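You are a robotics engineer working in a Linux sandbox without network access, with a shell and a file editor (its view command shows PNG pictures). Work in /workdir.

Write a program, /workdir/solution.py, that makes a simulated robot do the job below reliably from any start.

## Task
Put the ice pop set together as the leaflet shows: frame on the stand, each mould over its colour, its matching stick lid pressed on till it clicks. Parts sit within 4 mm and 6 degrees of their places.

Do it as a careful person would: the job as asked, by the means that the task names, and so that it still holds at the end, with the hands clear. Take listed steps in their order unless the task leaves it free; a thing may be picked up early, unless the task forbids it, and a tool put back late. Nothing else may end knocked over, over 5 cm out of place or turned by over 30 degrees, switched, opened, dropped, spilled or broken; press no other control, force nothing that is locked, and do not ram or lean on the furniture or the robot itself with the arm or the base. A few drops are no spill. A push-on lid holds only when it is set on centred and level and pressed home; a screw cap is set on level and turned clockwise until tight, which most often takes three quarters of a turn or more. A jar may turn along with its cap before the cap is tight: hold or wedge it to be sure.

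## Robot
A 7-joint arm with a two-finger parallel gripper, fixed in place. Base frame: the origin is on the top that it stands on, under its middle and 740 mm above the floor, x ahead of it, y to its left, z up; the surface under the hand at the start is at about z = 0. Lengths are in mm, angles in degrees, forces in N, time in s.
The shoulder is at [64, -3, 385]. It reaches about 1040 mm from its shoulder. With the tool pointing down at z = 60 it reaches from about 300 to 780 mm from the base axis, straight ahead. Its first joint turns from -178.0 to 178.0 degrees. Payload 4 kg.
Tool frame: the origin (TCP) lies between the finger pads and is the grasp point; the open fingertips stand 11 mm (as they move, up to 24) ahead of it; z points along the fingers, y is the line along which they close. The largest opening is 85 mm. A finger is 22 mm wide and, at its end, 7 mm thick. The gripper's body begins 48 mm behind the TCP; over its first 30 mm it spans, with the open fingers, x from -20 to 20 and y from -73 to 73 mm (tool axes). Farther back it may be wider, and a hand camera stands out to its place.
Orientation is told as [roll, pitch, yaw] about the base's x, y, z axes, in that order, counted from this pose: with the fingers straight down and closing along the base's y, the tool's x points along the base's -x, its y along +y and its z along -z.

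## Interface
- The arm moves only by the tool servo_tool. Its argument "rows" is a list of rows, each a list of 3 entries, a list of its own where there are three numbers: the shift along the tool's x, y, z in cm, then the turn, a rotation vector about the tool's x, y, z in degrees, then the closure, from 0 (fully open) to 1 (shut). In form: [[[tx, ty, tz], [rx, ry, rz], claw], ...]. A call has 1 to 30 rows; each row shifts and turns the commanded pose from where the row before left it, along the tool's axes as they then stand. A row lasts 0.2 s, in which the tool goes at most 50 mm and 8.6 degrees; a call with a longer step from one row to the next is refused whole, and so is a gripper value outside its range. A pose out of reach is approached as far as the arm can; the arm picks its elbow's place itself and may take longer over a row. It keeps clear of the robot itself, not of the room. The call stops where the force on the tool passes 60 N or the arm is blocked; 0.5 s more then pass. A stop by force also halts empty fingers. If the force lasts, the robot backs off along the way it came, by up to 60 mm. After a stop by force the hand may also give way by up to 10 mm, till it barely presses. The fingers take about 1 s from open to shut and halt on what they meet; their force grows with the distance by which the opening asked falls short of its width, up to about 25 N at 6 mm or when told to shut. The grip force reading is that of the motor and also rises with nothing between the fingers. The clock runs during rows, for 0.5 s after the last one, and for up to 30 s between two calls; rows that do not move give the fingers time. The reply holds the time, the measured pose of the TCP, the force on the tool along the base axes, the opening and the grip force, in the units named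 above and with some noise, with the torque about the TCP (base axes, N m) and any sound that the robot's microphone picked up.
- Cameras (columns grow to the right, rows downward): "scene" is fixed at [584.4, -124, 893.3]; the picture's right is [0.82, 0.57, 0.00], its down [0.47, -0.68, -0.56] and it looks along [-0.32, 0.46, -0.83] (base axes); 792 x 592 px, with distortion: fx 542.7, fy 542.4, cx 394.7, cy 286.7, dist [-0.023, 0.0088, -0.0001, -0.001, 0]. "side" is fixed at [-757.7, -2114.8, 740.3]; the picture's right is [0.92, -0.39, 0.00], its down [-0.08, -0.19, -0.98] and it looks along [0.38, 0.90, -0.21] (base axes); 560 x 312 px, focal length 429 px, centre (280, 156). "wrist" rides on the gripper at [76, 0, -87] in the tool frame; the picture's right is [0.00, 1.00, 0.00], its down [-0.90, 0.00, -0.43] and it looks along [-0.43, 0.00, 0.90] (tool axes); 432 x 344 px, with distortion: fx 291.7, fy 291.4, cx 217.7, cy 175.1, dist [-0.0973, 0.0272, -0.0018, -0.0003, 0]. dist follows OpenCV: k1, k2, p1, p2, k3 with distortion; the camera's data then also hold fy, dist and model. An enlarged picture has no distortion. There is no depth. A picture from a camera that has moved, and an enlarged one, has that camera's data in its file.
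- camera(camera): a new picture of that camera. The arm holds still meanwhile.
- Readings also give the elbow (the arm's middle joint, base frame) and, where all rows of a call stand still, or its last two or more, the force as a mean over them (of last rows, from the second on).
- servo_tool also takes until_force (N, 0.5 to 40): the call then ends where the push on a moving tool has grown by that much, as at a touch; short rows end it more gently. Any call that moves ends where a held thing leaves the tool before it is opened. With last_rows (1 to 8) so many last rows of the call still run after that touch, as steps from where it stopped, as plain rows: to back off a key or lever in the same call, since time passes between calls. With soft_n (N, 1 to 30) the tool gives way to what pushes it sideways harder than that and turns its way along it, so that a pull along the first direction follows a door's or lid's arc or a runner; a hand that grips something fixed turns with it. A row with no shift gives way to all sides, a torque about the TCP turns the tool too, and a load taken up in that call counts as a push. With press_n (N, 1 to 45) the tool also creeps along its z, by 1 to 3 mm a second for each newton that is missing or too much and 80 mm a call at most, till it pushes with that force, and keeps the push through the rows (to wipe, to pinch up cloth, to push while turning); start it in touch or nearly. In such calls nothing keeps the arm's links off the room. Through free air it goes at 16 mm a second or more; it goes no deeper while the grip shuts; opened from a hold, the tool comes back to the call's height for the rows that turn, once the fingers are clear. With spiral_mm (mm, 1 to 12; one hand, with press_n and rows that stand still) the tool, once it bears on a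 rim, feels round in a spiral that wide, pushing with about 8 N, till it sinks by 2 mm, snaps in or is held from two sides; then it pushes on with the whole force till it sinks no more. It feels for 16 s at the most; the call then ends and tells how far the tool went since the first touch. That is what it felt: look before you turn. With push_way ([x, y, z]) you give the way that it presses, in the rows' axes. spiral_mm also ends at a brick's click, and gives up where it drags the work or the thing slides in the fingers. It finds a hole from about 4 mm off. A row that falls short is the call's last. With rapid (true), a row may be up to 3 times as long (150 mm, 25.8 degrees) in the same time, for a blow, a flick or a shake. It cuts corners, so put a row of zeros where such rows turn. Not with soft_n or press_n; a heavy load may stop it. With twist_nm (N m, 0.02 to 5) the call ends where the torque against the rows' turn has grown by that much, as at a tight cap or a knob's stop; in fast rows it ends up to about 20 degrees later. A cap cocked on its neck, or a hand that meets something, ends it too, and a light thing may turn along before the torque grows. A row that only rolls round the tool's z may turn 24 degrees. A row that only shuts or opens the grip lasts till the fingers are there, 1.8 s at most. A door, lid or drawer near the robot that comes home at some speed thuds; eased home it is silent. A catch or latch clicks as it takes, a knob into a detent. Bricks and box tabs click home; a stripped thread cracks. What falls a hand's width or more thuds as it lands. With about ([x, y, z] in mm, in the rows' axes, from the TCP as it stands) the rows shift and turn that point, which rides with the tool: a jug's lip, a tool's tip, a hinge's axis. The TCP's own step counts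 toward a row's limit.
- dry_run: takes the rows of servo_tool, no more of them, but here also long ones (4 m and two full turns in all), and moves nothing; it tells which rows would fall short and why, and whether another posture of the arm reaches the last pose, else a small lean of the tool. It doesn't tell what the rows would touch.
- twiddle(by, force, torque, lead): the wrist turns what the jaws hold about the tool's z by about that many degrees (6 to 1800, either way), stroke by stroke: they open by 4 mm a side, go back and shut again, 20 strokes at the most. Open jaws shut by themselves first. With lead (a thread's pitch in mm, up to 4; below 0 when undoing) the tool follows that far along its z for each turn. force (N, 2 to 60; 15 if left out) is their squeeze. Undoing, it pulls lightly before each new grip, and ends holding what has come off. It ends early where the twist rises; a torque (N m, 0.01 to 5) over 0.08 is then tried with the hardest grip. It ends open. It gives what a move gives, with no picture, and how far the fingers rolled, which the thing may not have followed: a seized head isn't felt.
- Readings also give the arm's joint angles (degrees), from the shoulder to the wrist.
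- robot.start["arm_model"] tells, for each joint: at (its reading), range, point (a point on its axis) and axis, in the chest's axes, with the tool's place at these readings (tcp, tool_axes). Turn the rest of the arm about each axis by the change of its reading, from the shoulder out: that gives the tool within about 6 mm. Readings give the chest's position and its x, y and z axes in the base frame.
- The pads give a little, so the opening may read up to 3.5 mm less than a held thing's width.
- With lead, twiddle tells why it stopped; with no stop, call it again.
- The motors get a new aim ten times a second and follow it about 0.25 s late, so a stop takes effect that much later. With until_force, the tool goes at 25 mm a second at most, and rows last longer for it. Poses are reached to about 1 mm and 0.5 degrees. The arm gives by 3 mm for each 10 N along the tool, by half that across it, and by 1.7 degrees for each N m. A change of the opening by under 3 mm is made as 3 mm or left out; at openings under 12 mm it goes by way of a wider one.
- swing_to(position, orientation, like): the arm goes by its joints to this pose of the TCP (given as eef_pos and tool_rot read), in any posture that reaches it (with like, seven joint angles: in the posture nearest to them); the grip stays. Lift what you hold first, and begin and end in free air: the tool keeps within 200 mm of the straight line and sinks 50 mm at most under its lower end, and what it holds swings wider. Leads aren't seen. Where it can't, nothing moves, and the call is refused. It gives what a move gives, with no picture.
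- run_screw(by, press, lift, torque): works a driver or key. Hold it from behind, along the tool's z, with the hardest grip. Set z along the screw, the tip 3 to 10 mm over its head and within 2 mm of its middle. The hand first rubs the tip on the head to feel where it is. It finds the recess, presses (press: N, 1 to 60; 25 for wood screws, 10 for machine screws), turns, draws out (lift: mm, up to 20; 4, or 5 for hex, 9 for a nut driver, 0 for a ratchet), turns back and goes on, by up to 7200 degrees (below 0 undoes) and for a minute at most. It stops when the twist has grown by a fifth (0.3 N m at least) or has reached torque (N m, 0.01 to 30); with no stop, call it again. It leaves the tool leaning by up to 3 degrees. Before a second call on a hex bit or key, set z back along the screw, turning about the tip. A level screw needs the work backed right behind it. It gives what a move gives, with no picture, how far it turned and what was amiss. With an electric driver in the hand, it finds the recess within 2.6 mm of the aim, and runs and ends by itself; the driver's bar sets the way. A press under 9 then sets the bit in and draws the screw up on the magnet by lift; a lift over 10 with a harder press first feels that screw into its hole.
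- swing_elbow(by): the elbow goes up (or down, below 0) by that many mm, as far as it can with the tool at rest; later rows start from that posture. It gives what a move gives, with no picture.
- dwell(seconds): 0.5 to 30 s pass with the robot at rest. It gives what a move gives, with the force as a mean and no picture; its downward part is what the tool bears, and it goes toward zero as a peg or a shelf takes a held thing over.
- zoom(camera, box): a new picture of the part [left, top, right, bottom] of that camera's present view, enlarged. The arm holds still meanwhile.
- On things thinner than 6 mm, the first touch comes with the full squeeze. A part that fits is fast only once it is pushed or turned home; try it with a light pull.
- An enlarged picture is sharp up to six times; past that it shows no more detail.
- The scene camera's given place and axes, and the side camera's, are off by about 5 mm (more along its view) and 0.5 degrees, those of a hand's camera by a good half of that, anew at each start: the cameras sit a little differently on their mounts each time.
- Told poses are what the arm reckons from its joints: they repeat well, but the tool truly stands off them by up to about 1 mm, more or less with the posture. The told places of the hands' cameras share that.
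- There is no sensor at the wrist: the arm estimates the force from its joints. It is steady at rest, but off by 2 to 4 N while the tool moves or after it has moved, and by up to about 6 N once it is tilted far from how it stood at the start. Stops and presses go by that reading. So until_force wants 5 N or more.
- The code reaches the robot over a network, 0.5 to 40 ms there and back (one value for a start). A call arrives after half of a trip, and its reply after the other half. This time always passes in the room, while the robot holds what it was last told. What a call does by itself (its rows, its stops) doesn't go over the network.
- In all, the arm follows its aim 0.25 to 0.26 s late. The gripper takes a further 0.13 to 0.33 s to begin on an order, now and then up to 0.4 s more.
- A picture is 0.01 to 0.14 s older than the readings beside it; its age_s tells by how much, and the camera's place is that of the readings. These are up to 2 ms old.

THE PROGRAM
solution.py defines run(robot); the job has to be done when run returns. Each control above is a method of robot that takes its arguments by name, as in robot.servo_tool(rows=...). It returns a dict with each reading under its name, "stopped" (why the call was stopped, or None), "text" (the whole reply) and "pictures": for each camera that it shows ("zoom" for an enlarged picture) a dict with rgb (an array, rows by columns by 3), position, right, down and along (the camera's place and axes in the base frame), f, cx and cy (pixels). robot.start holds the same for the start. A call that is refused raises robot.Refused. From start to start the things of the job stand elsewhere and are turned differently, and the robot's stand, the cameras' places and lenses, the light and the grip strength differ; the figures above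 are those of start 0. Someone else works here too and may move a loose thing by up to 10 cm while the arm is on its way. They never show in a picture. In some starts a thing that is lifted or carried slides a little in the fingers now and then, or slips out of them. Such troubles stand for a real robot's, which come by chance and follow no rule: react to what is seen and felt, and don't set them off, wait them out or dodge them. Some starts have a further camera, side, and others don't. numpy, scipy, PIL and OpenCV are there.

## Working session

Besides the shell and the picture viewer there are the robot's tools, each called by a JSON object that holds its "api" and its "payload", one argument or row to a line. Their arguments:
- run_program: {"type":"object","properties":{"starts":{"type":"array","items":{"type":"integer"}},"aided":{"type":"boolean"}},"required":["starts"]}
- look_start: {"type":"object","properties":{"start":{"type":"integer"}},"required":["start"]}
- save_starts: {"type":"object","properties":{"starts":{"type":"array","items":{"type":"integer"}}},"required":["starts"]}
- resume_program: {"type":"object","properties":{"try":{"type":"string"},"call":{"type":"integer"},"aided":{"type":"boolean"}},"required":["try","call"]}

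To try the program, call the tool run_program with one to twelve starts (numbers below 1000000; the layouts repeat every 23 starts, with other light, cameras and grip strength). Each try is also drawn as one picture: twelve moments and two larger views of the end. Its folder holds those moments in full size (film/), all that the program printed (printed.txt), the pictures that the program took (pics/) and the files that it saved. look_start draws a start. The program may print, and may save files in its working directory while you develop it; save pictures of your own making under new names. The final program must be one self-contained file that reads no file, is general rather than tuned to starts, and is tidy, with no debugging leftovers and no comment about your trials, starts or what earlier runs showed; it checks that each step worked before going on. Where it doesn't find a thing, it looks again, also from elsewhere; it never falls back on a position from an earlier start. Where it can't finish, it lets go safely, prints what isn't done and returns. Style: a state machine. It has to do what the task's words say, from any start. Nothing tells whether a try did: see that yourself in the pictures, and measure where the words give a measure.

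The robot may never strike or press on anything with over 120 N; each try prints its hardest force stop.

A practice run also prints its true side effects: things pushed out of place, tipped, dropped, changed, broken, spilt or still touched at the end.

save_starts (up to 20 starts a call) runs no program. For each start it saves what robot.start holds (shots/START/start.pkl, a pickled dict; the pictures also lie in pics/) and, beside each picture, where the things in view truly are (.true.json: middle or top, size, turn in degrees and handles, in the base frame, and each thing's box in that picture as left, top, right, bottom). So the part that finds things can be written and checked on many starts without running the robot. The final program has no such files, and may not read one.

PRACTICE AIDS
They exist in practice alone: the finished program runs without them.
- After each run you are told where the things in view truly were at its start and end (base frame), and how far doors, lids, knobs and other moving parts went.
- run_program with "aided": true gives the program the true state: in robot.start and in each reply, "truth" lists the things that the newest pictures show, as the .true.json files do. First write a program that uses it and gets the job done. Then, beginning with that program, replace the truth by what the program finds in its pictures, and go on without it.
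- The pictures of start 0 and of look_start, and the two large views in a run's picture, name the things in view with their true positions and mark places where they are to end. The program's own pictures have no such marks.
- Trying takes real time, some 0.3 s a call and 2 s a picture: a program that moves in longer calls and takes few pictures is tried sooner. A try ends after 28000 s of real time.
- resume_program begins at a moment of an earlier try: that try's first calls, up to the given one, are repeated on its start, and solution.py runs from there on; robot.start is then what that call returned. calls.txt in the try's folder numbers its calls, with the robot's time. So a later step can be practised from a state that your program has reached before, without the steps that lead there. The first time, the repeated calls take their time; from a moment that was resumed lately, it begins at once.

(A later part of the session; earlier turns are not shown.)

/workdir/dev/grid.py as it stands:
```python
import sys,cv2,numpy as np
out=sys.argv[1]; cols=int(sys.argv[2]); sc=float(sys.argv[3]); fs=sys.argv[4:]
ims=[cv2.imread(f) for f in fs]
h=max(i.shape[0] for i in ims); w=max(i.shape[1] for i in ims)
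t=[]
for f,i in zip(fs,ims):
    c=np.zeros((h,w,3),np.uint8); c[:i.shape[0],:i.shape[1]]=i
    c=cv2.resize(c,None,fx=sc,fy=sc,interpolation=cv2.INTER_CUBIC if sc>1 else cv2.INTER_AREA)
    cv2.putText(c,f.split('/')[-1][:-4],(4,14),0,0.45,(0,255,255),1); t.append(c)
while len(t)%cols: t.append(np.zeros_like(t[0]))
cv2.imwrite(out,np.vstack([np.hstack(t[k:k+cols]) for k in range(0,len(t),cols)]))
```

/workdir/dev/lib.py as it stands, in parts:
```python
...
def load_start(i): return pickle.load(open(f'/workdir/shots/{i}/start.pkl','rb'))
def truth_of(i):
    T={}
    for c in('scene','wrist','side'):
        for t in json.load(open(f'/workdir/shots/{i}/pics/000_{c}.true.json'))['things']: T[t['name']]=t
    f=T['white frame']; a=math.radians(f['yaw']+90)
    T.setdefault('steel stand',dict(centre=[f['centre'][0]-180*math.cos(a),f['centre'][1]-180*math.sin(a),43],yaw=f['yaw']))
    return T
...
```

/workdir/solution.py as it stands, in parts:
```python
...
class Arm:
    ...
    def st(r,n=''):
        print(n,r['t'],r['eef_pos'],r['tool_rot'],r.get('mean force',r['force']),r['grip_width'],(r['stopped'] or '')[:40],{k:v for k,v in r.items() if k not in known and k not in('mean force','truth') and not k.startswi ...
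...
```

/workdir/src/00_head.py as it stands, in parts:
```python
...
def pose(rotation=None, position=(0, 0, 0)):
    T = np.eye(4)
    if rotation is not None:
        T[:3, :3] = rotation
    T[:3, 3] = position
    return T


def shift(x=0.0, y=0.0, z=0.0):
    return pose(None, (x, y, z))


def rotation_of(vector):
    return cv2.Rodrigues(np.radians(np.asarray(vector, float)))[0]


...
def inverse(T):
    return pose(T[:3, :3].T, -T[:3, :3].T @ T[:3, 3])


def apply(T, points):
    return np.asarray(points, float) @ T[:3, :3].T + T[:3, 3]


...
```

```bash
cd /workdir; cat dev/lib.py dev/base.py dev/t1.py; cat solution.py
```

```text
import glob,pickle,json,sys,time
for f in sorted(glob.glob('/workdir/src/*.py')): exec(compile(open(f).read(),f,'exec'))
def load_start(i): return pickle.load(open(f'/workdir/shots/{i}/start.pkl','rb'))
def truth_of(i):
    T={}
    for c in('scene','wrist','side'):
        for t in json.load(open(f'/workdir/shots/{i}/pics/000_{c}.true.json'))['things']: T[t['name']]=t
    f=T['white frame']; a=math.radians(f['yaw']+90)
    T.setdefault('steel stand',dict(centre=[f['centre'][0]-180*math.cos(a),f['centre'][1]-180*math.sin(a),43],yaw=f['yaw']))
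    return T
def overlay(view,items,sc=3,pad=25,size=None):
    im=cv2.resize(np.clip(view.rgb[...,::-1],0,255).astype(np.uint8),None,fx=sc,fy=sc,interpolation=cv2.INTER_CUBIC); allp=[]
    for shape,T in items:
        for P,_,_,tint in shape.outlines(apply(inverse(T),view.eye),1.5,'x'):
            if not len(P): continue
            u=(view.project(apply(T,P))+.5)*sc-.5; allp.append(u)
            for q in u: cv2.circle(im,(int(round(q[0]*8)),int(round(q[1]*8))),6,(255,255,0) if tint else (255,0,255),-1,cv2.LINE_AA,3)
    if pad is not None and allp:
        u=np.vstack(allp); lo=np.maximum(u.min(0)-pad,0).astype(int); hi=(u.max(0)+pad).astype(int); im=im[lo[1]:hi[1],lo[0]:hi[0]]
    return im
def tile(ims,cols,fn,cell=None):
    ims=[i for i in ims if i.size]
    if cell: ims=[cv2.resize(i,None,fx=min(cell/i.shape[0],cell/i.shape[1]),fy=min(cell/i.shape[0],cell/i.shape[1]),interpolation=cv2.INTER_AREA) for i in ims]
    h=max(i.shape[0] for i in ims); w=max(i.shape[1] for i in ims); t=[]
    for i in ims:
        c=np.zeros((h,w,3),np.uint8); c[:i.shape[0],:i.shape[1]]=i; t.append(c)
    while len(t)%cols: t.append(np.zeros_like(t[0]))
    cv2.imwrite(fn,np.vstack([np.hstack(t[k:k+cols]) for k in range(0,len(t),cols)]))
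def show(T): return f'{np.round(T[:3,3],1)} yaw {heading(T[:3,0]):.1f} axis {np.round(T[:3,2],3)}'
import math, pickle
import numpy as np, cv2
from scipy.spatial.transform import Rotation as Rot
R0=np.diag([-1.,1.,-1.])
def rot_of(r): return Rot.from_euler('xyz',r,degrees=True).as_matrix()@R0
def rpy_of(R): return Rot.from_matrix(R@R0.T).as_euler('xyz',degrees=True)
class Arm:
    def __init__(s,robot):
        s.r=robot; s.last=robot.start; s.claw=0.0
    @property
    def p(s): return np.array(s.last['eef_pos'],float)
    @property
    def R(s): return rot_of(s.last['tool_rot'])
    def rows(s,p,R,claw,step=45,ang=8):
        p0,Ra=s.p,s.R
        rv=Rot.from_matrix(Ra.T@R).as_rotvec()
        n=max(1,math.ceil(np.linalg.norm(p-p0)/step),math.ceil(np.degrees(np.linalg.norm(rv))/ang))
        out=[];Rc=Ra
        for i in range(n):
            d=Rc.T@(p-p0)/n
            out.append([(d/10).tolist(),np.degrees(rv/n).tolist(),claw])
            Rc=Rc@Rot.from_rotvec(rv/n).as_matrix()
        return out
    def go(s,p,R=None,claw=None,step=45,ang=8,**k):
        if R is None: R=s.R
        if claw is not None: s.claw=claw
        p=np.array(p,float)
        while True:
            rows=s.rows(p,R,s.claw,step,ang)
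            s.last=s.r.servo_tool(rows=rows[:30],**k)
            if len(rows)<=30 or s.last['stopped']: break
        return s.last
    def grip(s,c):
        s.claw=c
        s.last=s.r.servo_tool(rows=[[[0,0,0],[0,0,0],c]])
        return s.last
exec(open('/workdir/dev/lib.py').read())
for i in range(23):
    s=load_start(i); tr=truth_of(i); out=f'{i} '
    for c in('scene','wrist'):
        v=View(s['pictures'][c],Camera()); T,sl=find_stand(v,22)
        if T is None: out+=f'{c}: none | '; continue
        out+=f"{c}: {np.round(T[:2,3]-tr['steel stand']['centre'][:2],1)} {heading(T[:3,0]):.1f} | "
        t=time.time(); g=frame_guesses(v,28,T[:3,3])
        f=max((Fit(FRAME,x,[v],None,(10,10,1,.3,.3,5),8) for x in g),key=lambda f:f.points)
        out+=f"fr {np.round(f.T[:2,3]-tr['white frame']['centre'][:2],1)} {heading(f.T[:3,0]):.1f} s{f.support:.2f} {time.time()-t:.1f}s | "
    print(out)
S=pickle.load(open('/workdir/runs/005_start0/probe.pkl','rb')); S2=pickle.load(open('/workdir/runs/006_start0/probe.pkl','rb'))
cam=Camera(); V=[View(S[k],cam) for k in('stand0','stand90','stand180','post')]
T,sl=find_stand(V[0],22); print(sl); T,sup=calibrate(cam,Stand(sl),T,V); print(show(T),sup,cam.mount[:3,3],vector_of(cam.mount[:3,:3]))
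ims=[]
sc=Camera()
for n,shape,col,d in(('mould_a',MOULD,'orange',74),('mould_b',MOULD,'orange',74),('lid_a',LID,'purple',27),('lid_b',LID,'purple',27)):
    p=S[n]; v=View(p,sc); tool=pose(Rotation.from_euler('xyz',p['rot'],degrees=True).as_matrix()@TOOL_DOWN,p['eef'])
    f=Fit(shape,tool@shift(z=d)@turn(y=180),[v],col,(5,5,5,2,2,2),8); f=Fit(shape,f.T,[v],col,(5,5,5,2,2,2),3); print(n,f.support); ims.append(overlay(v,[(shape,f.T)],2))
for p,shape,col,T0 in((S['m1'],MOULD,'orange',shift(235,512,14)@turn(z=136)),(S2['m0'],MOULD,'orange',shift(235,512,14)@turn(z=136)),(S['lid2'],LID,'purple',shift(370,0,80)@turn(z=90)),(S2['l0'],LID,'orange',shift(445,85,80)@turn(z=90))):
    v=View(p,cam); f=Fit(shape,T0,[v],col,(5,5,5,.3,.3,3),6,screens=[Box((260,-40,14),(480,125,72))]); print(show(f.T),f.support); ims.append(overlay(v,[(shape,f.T)],6))
tile(ims,4,'/workdir/dev/g.png',cell=None if 0 else 760)
import math, pickle
import numpy as np, cv2
from scipy.spatial.transform import Rotation as Rot
R0=np.diag([-1.,1.,-1.])
def rot_of(r): return Rot.from_euler('xyz',r,degrees=True).as_matrix()@R0
def rpy_of(R): return Rot.from_matrix(R@R0.T).as_euler('xyz',degrees=True)
class Arm:
    def __init__(s,robot):
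        s.r=robot; s.last=robot.start; s.claw=0.0
    @property
    def p(s): return np.array(s.last['eef_pos'],float)
    @property
    def R(s): return rot_of(s.last['tool_rot'])
    def rows(s,p,R,claw,step=45,ang=8):
        p0,Ra=s.p,s.R
        rv=Rot.from_matrix(Ra.T@R).as_rotvec()
        n=max(1,math.ceil(np.linalg.norm(p-p0)/step),math.ceil(np.degrees(np.linalg.norm(rv))/ang))
        out=[];Rc=Ra
        for i in range(n):
            d=Rc.T@(p-p0)/n
            out.append([(d/10).tolist(),np.degrees(rv/n).tolist(),claw])
            Rc=Rc@Rot.from_rotvec(rv/n).as_matrix()
        return out
    def go(s,p,R=None,claw=None,step=45,ang=8,**k):
        if R is None: R=s.R
        if claw is not None: s.claw=claw
        p=np.array(p,float)
        while True:
            rows=s.rows(p,R,s.claw,step,ang)
            s.last=s.r.servo_tool(rows=rows[:30],**k)
            if len(rows)<=30 or s.last['stopped']: break
        return s.last
    def grip(s,c):
        s.claw=c
        s.last=s.r.servo_tool(rows=[[[0,0,0],[0,0,0],c]])
        return s.last
def run(robot):
    a=Arm(robot); saved={}
    def shot(n,box=None,cam='wrist'):
        r=robot.zoom(camera=cam,box=[int(b) for b in box]) if box is not None else robot.camera(camera=cam)
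        for k,p in r['pictures'].items():
            p=dict(p); p['eef']=a.last['eef_pos']; p['rot']=a.last['tool_rot']; p['w']=a.last['grip_width']; p['truth']=r.get('truth')
            saved[n]=p
            cv2.imwrite(f'probe_{n}.png',p['rgb'][...,::-1])
        return p
    known=set(robot.start)
    def st(r,n=''):
        print(n,r['t'],r['eef_pos'],r['tool_rot'],r.get('mean force',r['force']),r['grip_width'],(r['stopped'] or '')[:40],{k:v for k,v in r.items() if k not in known and k not in('mean force','truth') and not k.startswith('joints allow')})
    def still(n=2):
        a.last=robot.servo_tool(rows=[[[0,0,0],[0,0,0],a.claw]]*n); return a.last
    def fine(p,R):
        st(a.go(p,R),'go'); st(still(),'still'); a.go(p,R); st(still(),'fix')
    D=rot_of([0,0,-90])
    a.go([455,320,250],D,claw=0.65); fine([455,320,100],D); shot('f0')
    fine([455,320,52],D); st(a.grip(1)); shot('f1')
    a.go([455,320,120]); shot('f2'); a.go([275,320,120]); fine([275,320,110],D); shot('f3')
    st(a.go([275,320,84],step=4,until_force=6),'down'); st(still()); shot('f4'); st(a.grip(0.65))
    a.go([275,320,260],claw=0); shot('f5'); a.go([455,320,240],D); shot('rails')
    a.go([370,600,240],rot_of([0,0,-90])); shot('pockets'); a.go([370,520,240],rot_of([0,0,-180+15])); shot('pockets2')
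    M=rot_of([0,0,-44])
    a.go([235,512,200],M,claw=0.5); fine([235,512,140],M); shot('m0'); fine([235,512,100],M); st(a.grip(1)); shot('m1')
    a.go([235,512,200]); a.go([311,320,200],D); fine([311,320,160],D); shot('m2')
    st(a.go([311,320,98],step=5,until_force=6),'down'); st(still()); shot('m3'); st(a.grip(0.62)); shot('m4')
    a.go([311,320,160]); shot('m5'); a.go([311,320,240],claw=0); shot('m6')
    a.go([445,85,240],claw=0.68); fine([445,85,150],D); shot('l0'); fine([445,85,108.5],D); st(a.grip(1)); shot('l1')
    a.go([445,85,215],step=20); shot('l2'); a.go([311,320,215]); fine([311,320,200],D); shot('l3')
    fine([311,320,145],D); shot('l4')
    st(a.go([311,320,125],step=3,until_force=6),'down'); st(still()); shot('l5')
    for i in range(22):
        a.last=robot.servo_tool(rows=[[[0,0,0.1],[0,0,0],1]]+[[[0,0,0],[0,0,0],1]]*2); st(a.last,'press')
        if 'click' in a.last['text']: print(a.last['text'])
        if a.last['force'][2]>45 or a.last['force'][2]<-45: break
    shot('l6')
    a.go(a.p+[0,0,10]); st(still()); st(a.grip(0.68)); a.go([311,320,180]); shot('l7'); a.go([311,320,260],claw=0); shot('l8')
    print(robot.dry_run(rows=[[[0,0,-5],[0,0,0],0],[[0,30,0],[0,0,100],0],[[0,100,0],[0,0,0],0]]))
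    print(robot.dry_run(rows=[[[0,0,-5],[0,0,0],0]]))
    st(robot.swing_elbow(by=200))
    pickle.dump(saved,open('probe.pkl','wb'))
```

View /workdir/start0/pics/000_scene.png

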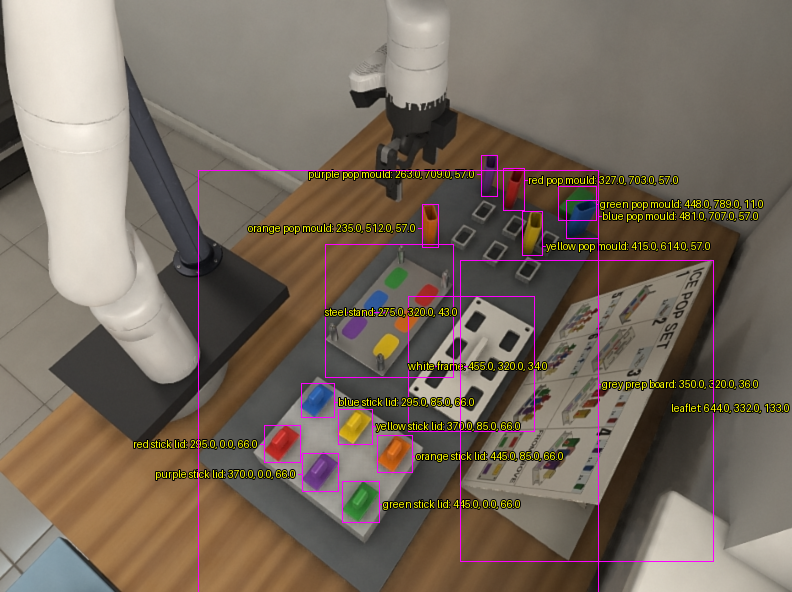

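View /workdir/dev/m0.png

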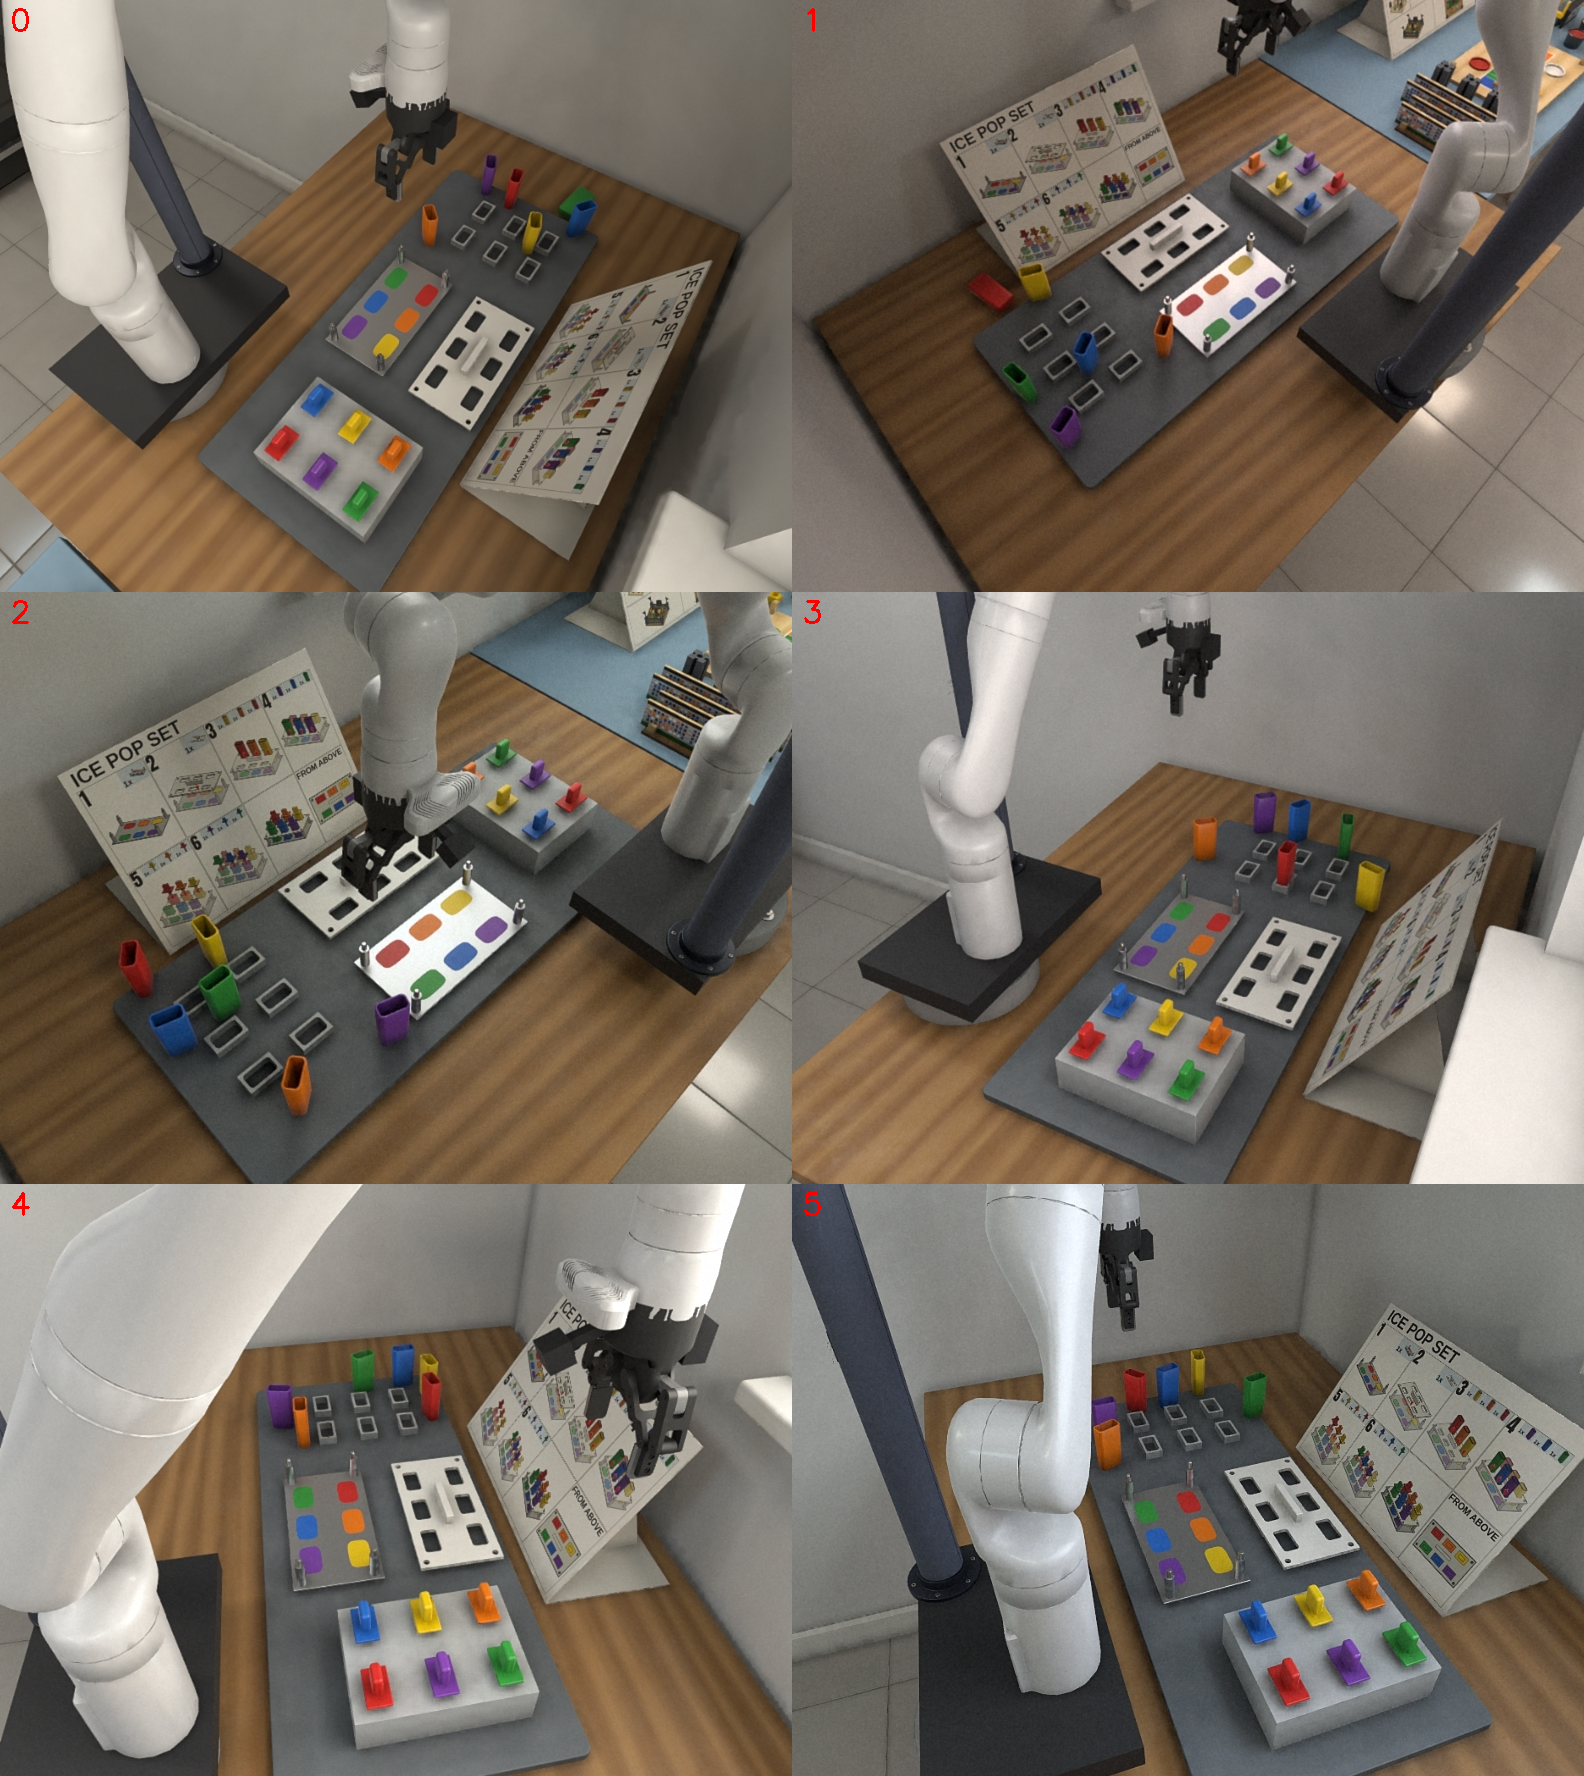

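```bash
cd /workdir; cat > dev/tt.py <<'E'
exec(open('/workdir/dev/lib.py').read())
for i in range(23):
    tr=truth_of(i); s=load_start(i)
    print(i, np.round(s['eef_pos']), s['tool_rot'], 'stand',np.round(tr['steel stand']['centre'][:2]), [ (n.split()[0][:3], [int(x) for x in t['centre']], int(t['yaw'])) for n,t in tr.items() if 'mould' in n and 'lid' not in n])
print(json.dumps(truth_of(0))[:2500])
print(load_start(0)['arm_model'])
E
python dev/tt.py
```

```text
0 [284. 362. 349.] [0.0, 0.0, 0.1] stand [275. 320.] [('red', [327, 703, 57], -78), ('ora', [235, 512, 57], 136), ('yel', [415, 614, 57], 114), ('gre', [448, 789, 11], -9), ('blu', [481, 707, 57], -123), ('pur', [263, 709, 57], -65)]
1 [460.  10. 339.] [0.0, -0.1, 0.0] stand [275. 220.] [('red', [592, 547, 11], 100), ('ora', [277, 380, 57], 122), ('yel', [521, 481, 57], 66), ('gre', [369, 611, 57], -172), ('blu', [339, 499, 57], 120), ('pur', [256, 600, 57], 110)]
2 [223. 463. 267.] [0.0, 0.0, 0.1] stand [225. 370.] [('red', [469, 727, 57], -34), ('ora', [184, 673, 57], 129), ('yel', [435, 629, 57], -4), ('gre', [357, 665, 57], 91), ('blu', [353, 741, 57], -107), ('pur', [168, 527, 57], 72)]
3 [157. 480. 332.] [0.0, 0.0, 0.1] stand [275. 220.] [('red', [370, 455, 57], -90), ('ora', [196, 472, 57], -137), ('yel', [526, 459, 57], 162), ('gre', [438, 601, 57], -74), ('blu', [336, 617, 57], 61), ('pur', [261, 617, 57], -142)]
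4 [541.  57. 357.] [0.0, -0.1, 0.1] stand [275. 320.] [('red', [495, 581, 57], 102), ('ora', [252, 543, 57], 88), ('yel', [506, 647, 57], 100), ('gre', [384, 689, 57], 23), ('blu', [466, 699, 57], -174), ('pur', [219, 599, 57], 166)]
5 [264. 483. 275.] [-0.1, 0.0, 0.0] stand [275. 220.] [('red', [306, 590, 57], 127), ('ora', [215, 435, 57], -158), ('yel', [445, 621, 57], 80), ('gre', [518, 502, 57], -166), ('blu', [372, 591, 57], -166), ('pur', [227, 513, 57], 2)]
6 [479. -86. 325.] [-0.1, 0.0, 0.0] stand [491. 173.] [('red', [725, 272, 57], -135), ('ora', [603, 393, 57], 62), ('yel', [635, 269, 57], 35), ('gre', [788, 433, 57], 29), ('blu', [964, 189, 11], 58), ('pur', [672, 325, 57], -135)]
7 [383. 208. 277.] [0.1, 0.1, -0.5] stand [275. 370.] [('red', [370, 605, 57], -90), ('ora', [259, 690, 57], -120), ('yel', [466, 760, 57], 22), ('gre', [345, 774, 57], 165), ('blu', [502, 681, 57], -146), ('pur', [205, 539, 57], 130)]
8 [214. 499. 276.] [-0.1, 0.0, 0.0] stand [275. 220.] [('red', [400, 691, 11], 7), ('ora', [207, 474, 57], -93), ('yel', [472, 571, 57], -71), ('gre', [517, 503, 57], 38), ('blu', [326, 691, 21], 98), ('pur', [261, 394, 57], 110)]
9 [539.  70. 262.] [0.0, -0.1, 0.0] stand [275. 320.] [('red', [311, 706, 57], 56), ('ora', [244, 683, 57], -45), ('yel', [608, 542, 11], 82), ('gre', [336, 618, 57], 77), ('blu', [422, 790, 11], 174), ('pur', [204, 550, 57], -67)]
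10 [306. 412. 305.] [0.0, 0.0, 0.0] stand [275. 320.] [('red', [481, 580, 57], -97), ('ora', [227, 550, 57], -20), ('yel', [333, 636, 57], 108), ('gre', [427, 790, 11], -169), ('blu', [591, 647, 11], 82), ('pur', [226, 697, 57], -44)]
11 [194. 431. 294.] [0.0, 0.0, 0.1] stand [225. 270.] [('red', [371, 673, 57], -167), ('ora', [218, 439, 57], 162), ('yel', [295, 545, 57], -125), ('gre', [278, 677, 57], 148), ('blu', [443, 607, 57], -25), ('pur', [162, 598, 57], 89)]
12 [217. 361. 272.] [0.0, 0.0, 0.0] stand [225. 270.] [('red', [373, 640, 57], -81), ('ora', [194, 560, 57], -88), ('yel', [439, 547, 57], -40), ('gre', [290, 677, 57], -151), ('blu', [465, 632, 57], 178), ('pur', [169, 476, 57], 156)]
13 [543.  11. 335.] [-0.1, 0.1, 0.2] stand [275. 320.] [('red', [369, 693, 57], -172), ('ora', [263, 700, 57], -90), ('yel', [451, 727, 57], -178), ('gre', [336, 556, 57], -113), ('blu', [481, 590, 57], -160), ('pur', [211, 549, 57], -23)]
14 [299. 402. 262.] [0.1, -0.1, 0.0] stand [275. 320.] [('red', [407, 613, 57], 91), ('ora', [232, 572, 57], 11), ('yel', [432, 677, 57], -178), ('gre', [496, 708, 57], -177), ('blu', [328, 707, 57], -87), ('pur', [253, 482, 57], 16)]
15 [472. 275. 365.] [0.0, 0.0, 0.0] stand [275. 370.] [('red', [496, 709, 57], -159), ('ora', [222, 683, 57], 8), ('yel', [384, 775, 57], -98), ('gre', [505, 761, 57], 154), ('blu', [331, 670, 57], -130), ('pur', [207, 543, 57], 43)]
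16 [212. 454. 290.] [-0.1, -0.1, 0.1] stand [275. 320.] [('red', [511, 585, 57], 92), ('ora', [224, 539, 57], 147), ('yel', [445, 555, 57], -90), ('gre', [502, 711, 57], 133), ('blu', [321, 673, 57], 151), ('pur', [295, 555, 57], -90)]
17 [249. 356. 362.] [0.0, 0.0, 0.1] stand [275. 220.] [('red', [406, 614, 57], 30), ('ora', [208, 446, 57], 123), ('yel', [497, 620, 57], 128), ('gre', [307, 624, 57], -92), ('blu', [493, 473, 57], -106), ('pur', [204, 567, 57], 153)]
18 [289. 379. 337.] [0.0, 0.0, 0.0] stand [225. 270.] [('red', [345, 632, 57], 100), ('ora', [234, 447, 57], 132), ('yel', [395, 505, 57], -90), ('gre', [533, 571, 11], -79), ('blu', [282, 618, 57], 58), ('pur', [189, 524, 57], 150)]
19 [495. 184. 350.] [0.0, 0.0, 0.0] stand [275. 220.] [('red', [513, 496, 57], 47), ('ora', [197, 520, 57], 131), ('yel', [337, 687, 11], 179), ('gre', [339, 494, 57], -75), ('blu', [497, 616, 57], 118), ('pur', [246, 592, 57], -57)]
20 [ 86. 537. 261.] [0.1, 0.0, 0.1] stand [275. 320.] [('red', [418, 556, 57], -89), ('ora', [236, 637, 57], -158), ('yel', [488, 714, 57], 46), ('gre', [389, 689, 57], -9), ('blu', [519, 615, 57], 43), ('pur', [229, 693, 57], 179)]
21 [491. 227. 288.] [0.0, 0.0, 0.1] stand [275. 270.] [('red', [445, 748, 11], -168), ('ora', [243, 620, 57], -179), ('yel', [378, 547, 57], 17), ('gre', [354, 679, 57], -14), ('blu', [305, 433, 57], -161), ('pur', [249, 527, 57], 170)]
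22 [379. 390. 308.] [0.1, 0.0, 0.0] stand [275. 370.] [('red', [303, 536, 57], 92), ('ora', [209, 530, 57], -160), ('yel', [497, 601, 57], 51), ('gre', [421, 768, 57], -90), ('blu', [495, 666, 57], -162), ('pur', [237, 598, 57], -13)]
{"white frame": {"name": "white frame", "centre": [455.0, 320.0, 34.0], "size": [236.0, 124.0, 24.0], "yaw": -90.0, "tilt": 0, "foot_top_z": [22.0, 46.0], "box": [290, 171, 316, 179]}, "red pop mould": {"name": "red pop mould", "centre": [327.0, 703.0, 57.0], "size": [44.0, 24.0, 85.0], "yaw": -78.0, "tilt": 0, "foot_top_z": [14.0, 99.0]}, "orange pop mould": {"name": "orange pop mould", "centre": [235.0, 512.0, 57.0], "size": [44.0, 24.0, 85.0], "yaw": 136.0, "tilt": 0, "foot_top_z": [14.0, 99.0]}, "yellow pop mould": {"name": "yellow pop mould", "centre": [415.0, 614.0, 57.0], "size": [44.0, 24.0, 85.0], "yaw": 114.0, "tilt": 0, "foot_top_z": [14.0, 99.0], "box": [280, 157, 286, 169]}, "green pop mould": {"name": "green pop mould", "centre": [448.0, 789.0, 11.0], "size": [44.0, 24.0, 85.0], "yaw": -9.0, "tilt": 89, "foot_top_z": [-1.0, 24.0]}, "blue pop mould": {"name": "blue pop mould", "centre": [481.0, 707.0, 57.0], "size": [44.0, 24.0, 85.0], "yaw": -123.0, "tilt": 0, "foot_top_z": [14.0, 99.0]}, "purple pop mould": {"name": "purple pop mould", "centre": [263.0, 709.0, 57.0], "size": [44.0, 24.0, 85.0], "yaw": -65.0, "tilt": 0, "foot_top_z": [14.0, 99.0], "box": [255, 156, 259, 168]}, "red stick lid": {"name": "red stick lid", "centre": [295.0, 0.0, 66.0], "size": [50.0, 30.0, 94.0], "yaw": -90.0, "tilt": 0, "foot_top_z": [19.0, 113.0], "box": [302, 177, 310, 186]}, "orange stick lid": {"name": "orange stick lid", "centre": [445.0, 85.0, 66.0], "size": [50.0, 30.0, 94.0], "yaw": -90.0, "tilt": 0, "foot_top_z": [19.0, 113.0]}, "yellow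 stick lid": {"name": "yellow stick lid", "centre": [370.0, 85.0, 66.0], "size": [50.0, 30.0, 94.0], "yaw": -90.0, "tilt": 0, "foot_top_z": [19.0, 113.0], "box": [307, 173, 315, 181]}, "green stick lid": {"name": "green stick lid", "centre": [445.0, 0.0, 66.0], "size": [50.0, 30.0, 94.0], "yaw": -90.0, "tilt": 0, "foot_top_z": [19.0, 113.0], "box": [326, 175, 333, 183]}, "blue stick lid": {"name": "blue stick lid", "centre": [295.0, 85.0, 66.0], "size": [50.0, 30.0, 94.0], "yaw": -90.0, "tilt": 0, "foot_top_z": [19.0, 113.0], "box": [296, 174, 304, 182]}, "purple stick lid": {"name": "purple stick lid", "centre": [370.0, 0.0, 66.0], "size": [50.0, 30.0, 94.0], "yaw": -90.0, "tilt": 0, "foot_top_z": [19.0, 113.0], "box": [314, 176, 322, 184]}, "steel stand": {"name": "steel stand", "centre": [275.0, 320.0, 43.0], "size": [240.0, 130.0, 58.0], "yaw": -90.0, "tilt": 0, "foot_top_z": [14.0, 72.0], "box": [276, 168, 297, 186]}
{'at': [54.78, 19.11, -4.45, 94.22, 1.57, 66.7, 120.43], 'range': [[-175.0, 175.0], [-126.0, 126.0], [-175.0, 175.0], [2.0, 145.0], [-175.0, 175.0], [-117.0, 117.0], [-175.0, 175.0]], 'point': [[60.0, 0.0, -128.3], [64.4, -3.1, 0.0], [109.3, 49.5, 198.8], [143.6, 109.0, 397.8], [235.0, 277.5, 315.6], [284.1, 361.5, 273.7], [283.9, 361.7, 106.3]], 'axis': [[0.0, 0.0, 1.0], [-0.8169, 0.5767, 0.0], [-0.1888, -0.2675, -0.9449], [-0.8567, 0.5152, 0.0254], [-0.4648, -0.7924, 0.3951], [-0.8625, 0.506, 0.0002], [-0.0001, -0.0004, 1.0]], 'slides': [False, False, False, False, False, False, False], 'tcp': [283.9, 361.7, -35.8], 'tool_axes': [[-1.0, -0.0006, -0.0001], [-0.0006, 1.0, 0.0004], [0.0001, 0.0004, -1.0]]}
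```

```bash
cd /workdir; cat > dev/tt.py <<'E'
exec(open('/workdir/dev/lib.py').read())
for i in range(23):
    tr=truth_of(i); st=tr['steel stand']
    B=pose(rotation_of((0,0,st['yaw']+90)),(*st['centre'][:2],0))@shift(x=75)
    l=tr.get('leaflet')
    print(i, l and (np.round(apply(inverse(B),l['centre'])), l['size'], l['yaw']-st['yaw'], l['tilt'], l['foot_top_z']), [n for n in tr if not any(k in n for k in('mould','lid','stand','frame','leaflet','board'))])
E
python dev/tt.py; cat runs/006_start0/calls.txt | head -20; ls runs/006_start0 | head -50; tail -32 runs/006_start0/printed.txt | cut -c1-260
```

```text
0 (array([294.,  12., 133.]), [420.0, 193.0, 265.0], -1.0, 0, [0.0, 265.0]) []
1 (array([315.,  56., 133.]), [420.0, 193.0, 265.0], 0.0, 0, [0.0, 265.0]) []
2 (array([296.,  92., 133.]), [420.0, 193.0, 265.0], 0.0, 0, [0.0, 265.0]) []
3 None []
4 (array([304.,  17., 133.]), [420.0, 193.0, 265.0], -1.0, 0, [0.0, 265.0]) []
5 None []
6 (array([308., -69., 133.]), [420.0, 193.0, 265.0], 2.0, 0, [0.0, 265.0]) []
7 (array([313.,  22., 133.]), [420.0, 193.0, 265.0], 0.0, 0, [0.0, 265.0]) []
8 None []
9 (array([310., -59., 133.]), [420.0, 193.0, 265.0], -1.0, 0, [0.0, 265.0]) []
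10 (array([310.,   1., 133.]), [420.0, 193.0, 265.0], 0.0, 0, [0.0, 265.0]) []
11 None []
12 (array([305.,   8., 133.]), [420.0, 193.0, 265.0], -3.0, 0, [0.0, 265.0]) []
13 (array([311., -22., 133.]), [420.0, 193.0, 265.0], -1.0, 0, [0.0, 265.0]) []
14 (array([300.,  33., 133.]), [420.0, 193.0, 265.0], 0.0, 0, [0.0, 265.0]) []
15 (array([303., -21., 133.]), [420.0, 193.0, 265.0], -3.0, 0, [0.0, 265.0]) []
16 None []
17 None []
18 (array([304.,  34., 133.]), [420.0, 193.0, 265.0], 2.0, 0, [0.0, 265.0]) []
19 (array([309.,  26., 133.]), [420.0, 193.0, 265.0], -2.0, 0, [0.0, 265.0]) []
20 None []
21 (array([297., -25., 133.]), [420.0, 193.0, 265.0], -1.0, 0, [0.0, 265.0]) []
22 (array([302.,  29., 133.]), [420.0, 193.0, 265.0], 3.0, 0, [0.0, 265.0]) []
1 3.0 s servo_tool
2 4.5 s servo_tool
3 5.4 s servo_tool
4 6.1 s servo_tool
5 7.0 s servo_tool
6 7.1 s camera
7 8.0 s servo_tool
8 8.9 s servo_tool
9 9.7 s servo_tool
10 10.6 s servo_tool
11 11.9 s servo_tool
12 11.9 s camera
13 12.9 s servo_tool
14 12.9 s camera
15 14.4 s servo_tool
16 15.3 s servo_tool
17 16.3 s servo_tool
18 17.0 s servo_tool
19 17.9 s servo_tool
20 17.9 s camera
calls.txt
film
film.png
pics
printed.txt
probe.pkl
probe_f0.png
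probe_f1.png
probe_f2.png
probe_f3.png
probe_f4.png
probe_f5.png
probe_l0.png
probe_l1.png
probe_l2.png
probe_l3.png
probe_l4.png
probe_l5.png
probe_l6.png
probe_l7.png
probe_l8.png
probe_m0.png
probe_m1.png
probe_m2.png
probe_m3.png
probe_m4.png
probe_m5.png
probe_m6.png
probe_pockets.png
probe_pockets2.png
probe_rails.png
solution.py
go 79.0 [311.6, 320.3, 145.2] [-0.3, 0.2, -90.3] [-0.3, 2.1, -1.3] 11.9  {}
still 80.0 [311.2, 320.0, 144.7] [-0.4, 0.2, -90.3] [-0.42, 2.17, -1.37] 11.9  {}
fix 81.6 [310.9, 320.2, 144.7] [-0.1, -0.2, -89.8] [0.02, 2.17, -1.64] 11.9  {}
down 83.1 [311.3, 319.9, 138.1] [0.3, 0.0, -89.8] [-0.8, 1.4, 0.7] 11.9 stopped in row 4: the force on the tool  {'stopped in row 4': "the force on the tool changed by as much as was asked; the commanded pose now lies on the row's line, as far along as the too
 84.0 [311.4, 320.1, 138.1] [0.3, 0.0, -89.8] [-0.76, 1.54, 0.57] 11.9  {}
press 85.2 [311.5, 320.3, 138.0] [0.3, 0.0, -89.8] [-0.81, 1.48, 2.61] 11.9  {}
press 86.3 [311.8, 320.4, 137.9] [0.3, 0.1, -89.8] [-0.85, 1.08, 5.01] 11.9  {}
press 87.4 [311.5, 320.4, 137.9] [0.4, 0.1, -89.8] [-0.63, 1.17, 6.85] 11.9  {}
press 88.5 [311.5, 320.5, 137.7] [0.4, 0.1, -89.8] [-0.65, 0.77, 8.92] 11.9  {}
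press 89.7 [311.7, 320.6, 137.6] [0.3, 0.1, -89.8] [-1.06, 0.34, 11.3] 11.9  {}
press 90.8 [311.9, 320.7, 137.6] [0.3, 0.1, -89.8] [-1.5, -0.17, 13.68] 11.9  {}
press 91.9 [312.0, 320.8, 137.5] [0.4, 0.1, -89.8] [-1.9, -0.43, 15.64] 11.9  {}
press 93.0 [312.3, 321.2, 137.3] [0.4, 0.2, -89.8] [-2.04, -0.6, 17.47] 11.9  {}
press 94.2 [312.6, 321.4, 137.1] [0.5, 0.2, -89.8] [-1.57, -0.18, 17.49] 11.9  {}
press 95.3 [312.6, 321.7, 137.0] [0.5, 0.3, -89.8] [-1.45, -0.42, 19.43] 11.9  {}
press 96.4 [312.5, 321.4, 136.2] [0.3, 0.2, -89.8] [-2.73, -0.06, 20.11] 11.9  {'heard': 'snap'}
press 97.5 [312.4, 321.7, 136.2] [0.4, 0.2, -89.8] [-2.33, -0.55, 22.02] 11.9  {}
press 98.7 [312.5, 321.8, 136.1] [0.4, 0.3, -89.9] [-3.23, -0.08, 24.01] 11.9  {}
press 99.8 [312.6, 322.0, 136.3] [0.3, 0.4, -89.9] [-3.57, -0.43, 26.0] 11.9  {}
press 100.9 [312.5, 321.9, 135.3] [0.3, 0.5, -89.9] [-3.54, -0.92, 26.63] 11.9  {}
press 102.0 [312.5, 321.9, 135.3] [0.3, 0.5, -89.9] [-3.8, -1.4, 28.31] 11.9  {}
press 103.1 [312.4, 321.9, 135.2] [0.4, 0.5, -89.9] [-3.06, -1.01, 30.12] 11.9  {}
press 104.3 [312.6, 322.0, 135.2] [0.3, 0.5, -90.0] [-4.33, -2.2, 32.79] 11.9  {}
press 105.4 [312.5, 321.9, 135.1] [0.4, 0.5, -90.0] [-3.71, -1.93, 34.71] 11.9  {}
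press 106.5 [312.6, 322.0, 135.1] [0.3, 0.4, -90.0] [-5.05, -3.13, 37.33] 11.9  {}
press 107.6 [312.6, 322.0, 135.1] [0.3, 0.5, -90.0] [-4.44, -2.81, 39.24] 11.9  {}
press 108.8 [312.6, 322.0, 135.0] [0.4, 0.5, -90.0] [-4.64, -3.14, 41.42] 11.9  {}
 110.4 [312.4, 321.9, 135.2] [0.4, 0.4, -89.9] [-2.42, 0.62, 19.31] 11.9  {}
 112.0 [312.0, 321.5, 135.3] [0.3, 0.4, -89.9] [-1.94, 1.61, -0.26] 26.9  {}
{'stopped': None, 'text': 'would fall short: row 3 (row 3: joint 4 at its end (1 is at the shoulder); short by 90.0 mm and 0.0 degrees; no clear posture reaches the last pose from here; it does with the tool turned by [-24.0, -17.0, 0.0] degrees about the base
{'stopped': None, 'text': 'every row is in reach', 'every row is in reach': '', 'pictures': {}}
 115.1 [311.1, 319.9, 259.2] [0.1, 0.0, -89.8] [-1.4, 0.2, -0.6] 85.3  {'out of reach, approached as far as the arm can': 'row 1'}
```

```bash
cd /workdir; python dev/grid.py dev/g.png 4 1 runs/006_start0/probe_{f0,f1,f3,f4,m0,m1,m2,m3,m5,l0,l1,l3,l4,l7,rails,pockets}.png
```

```text
(no output)
```

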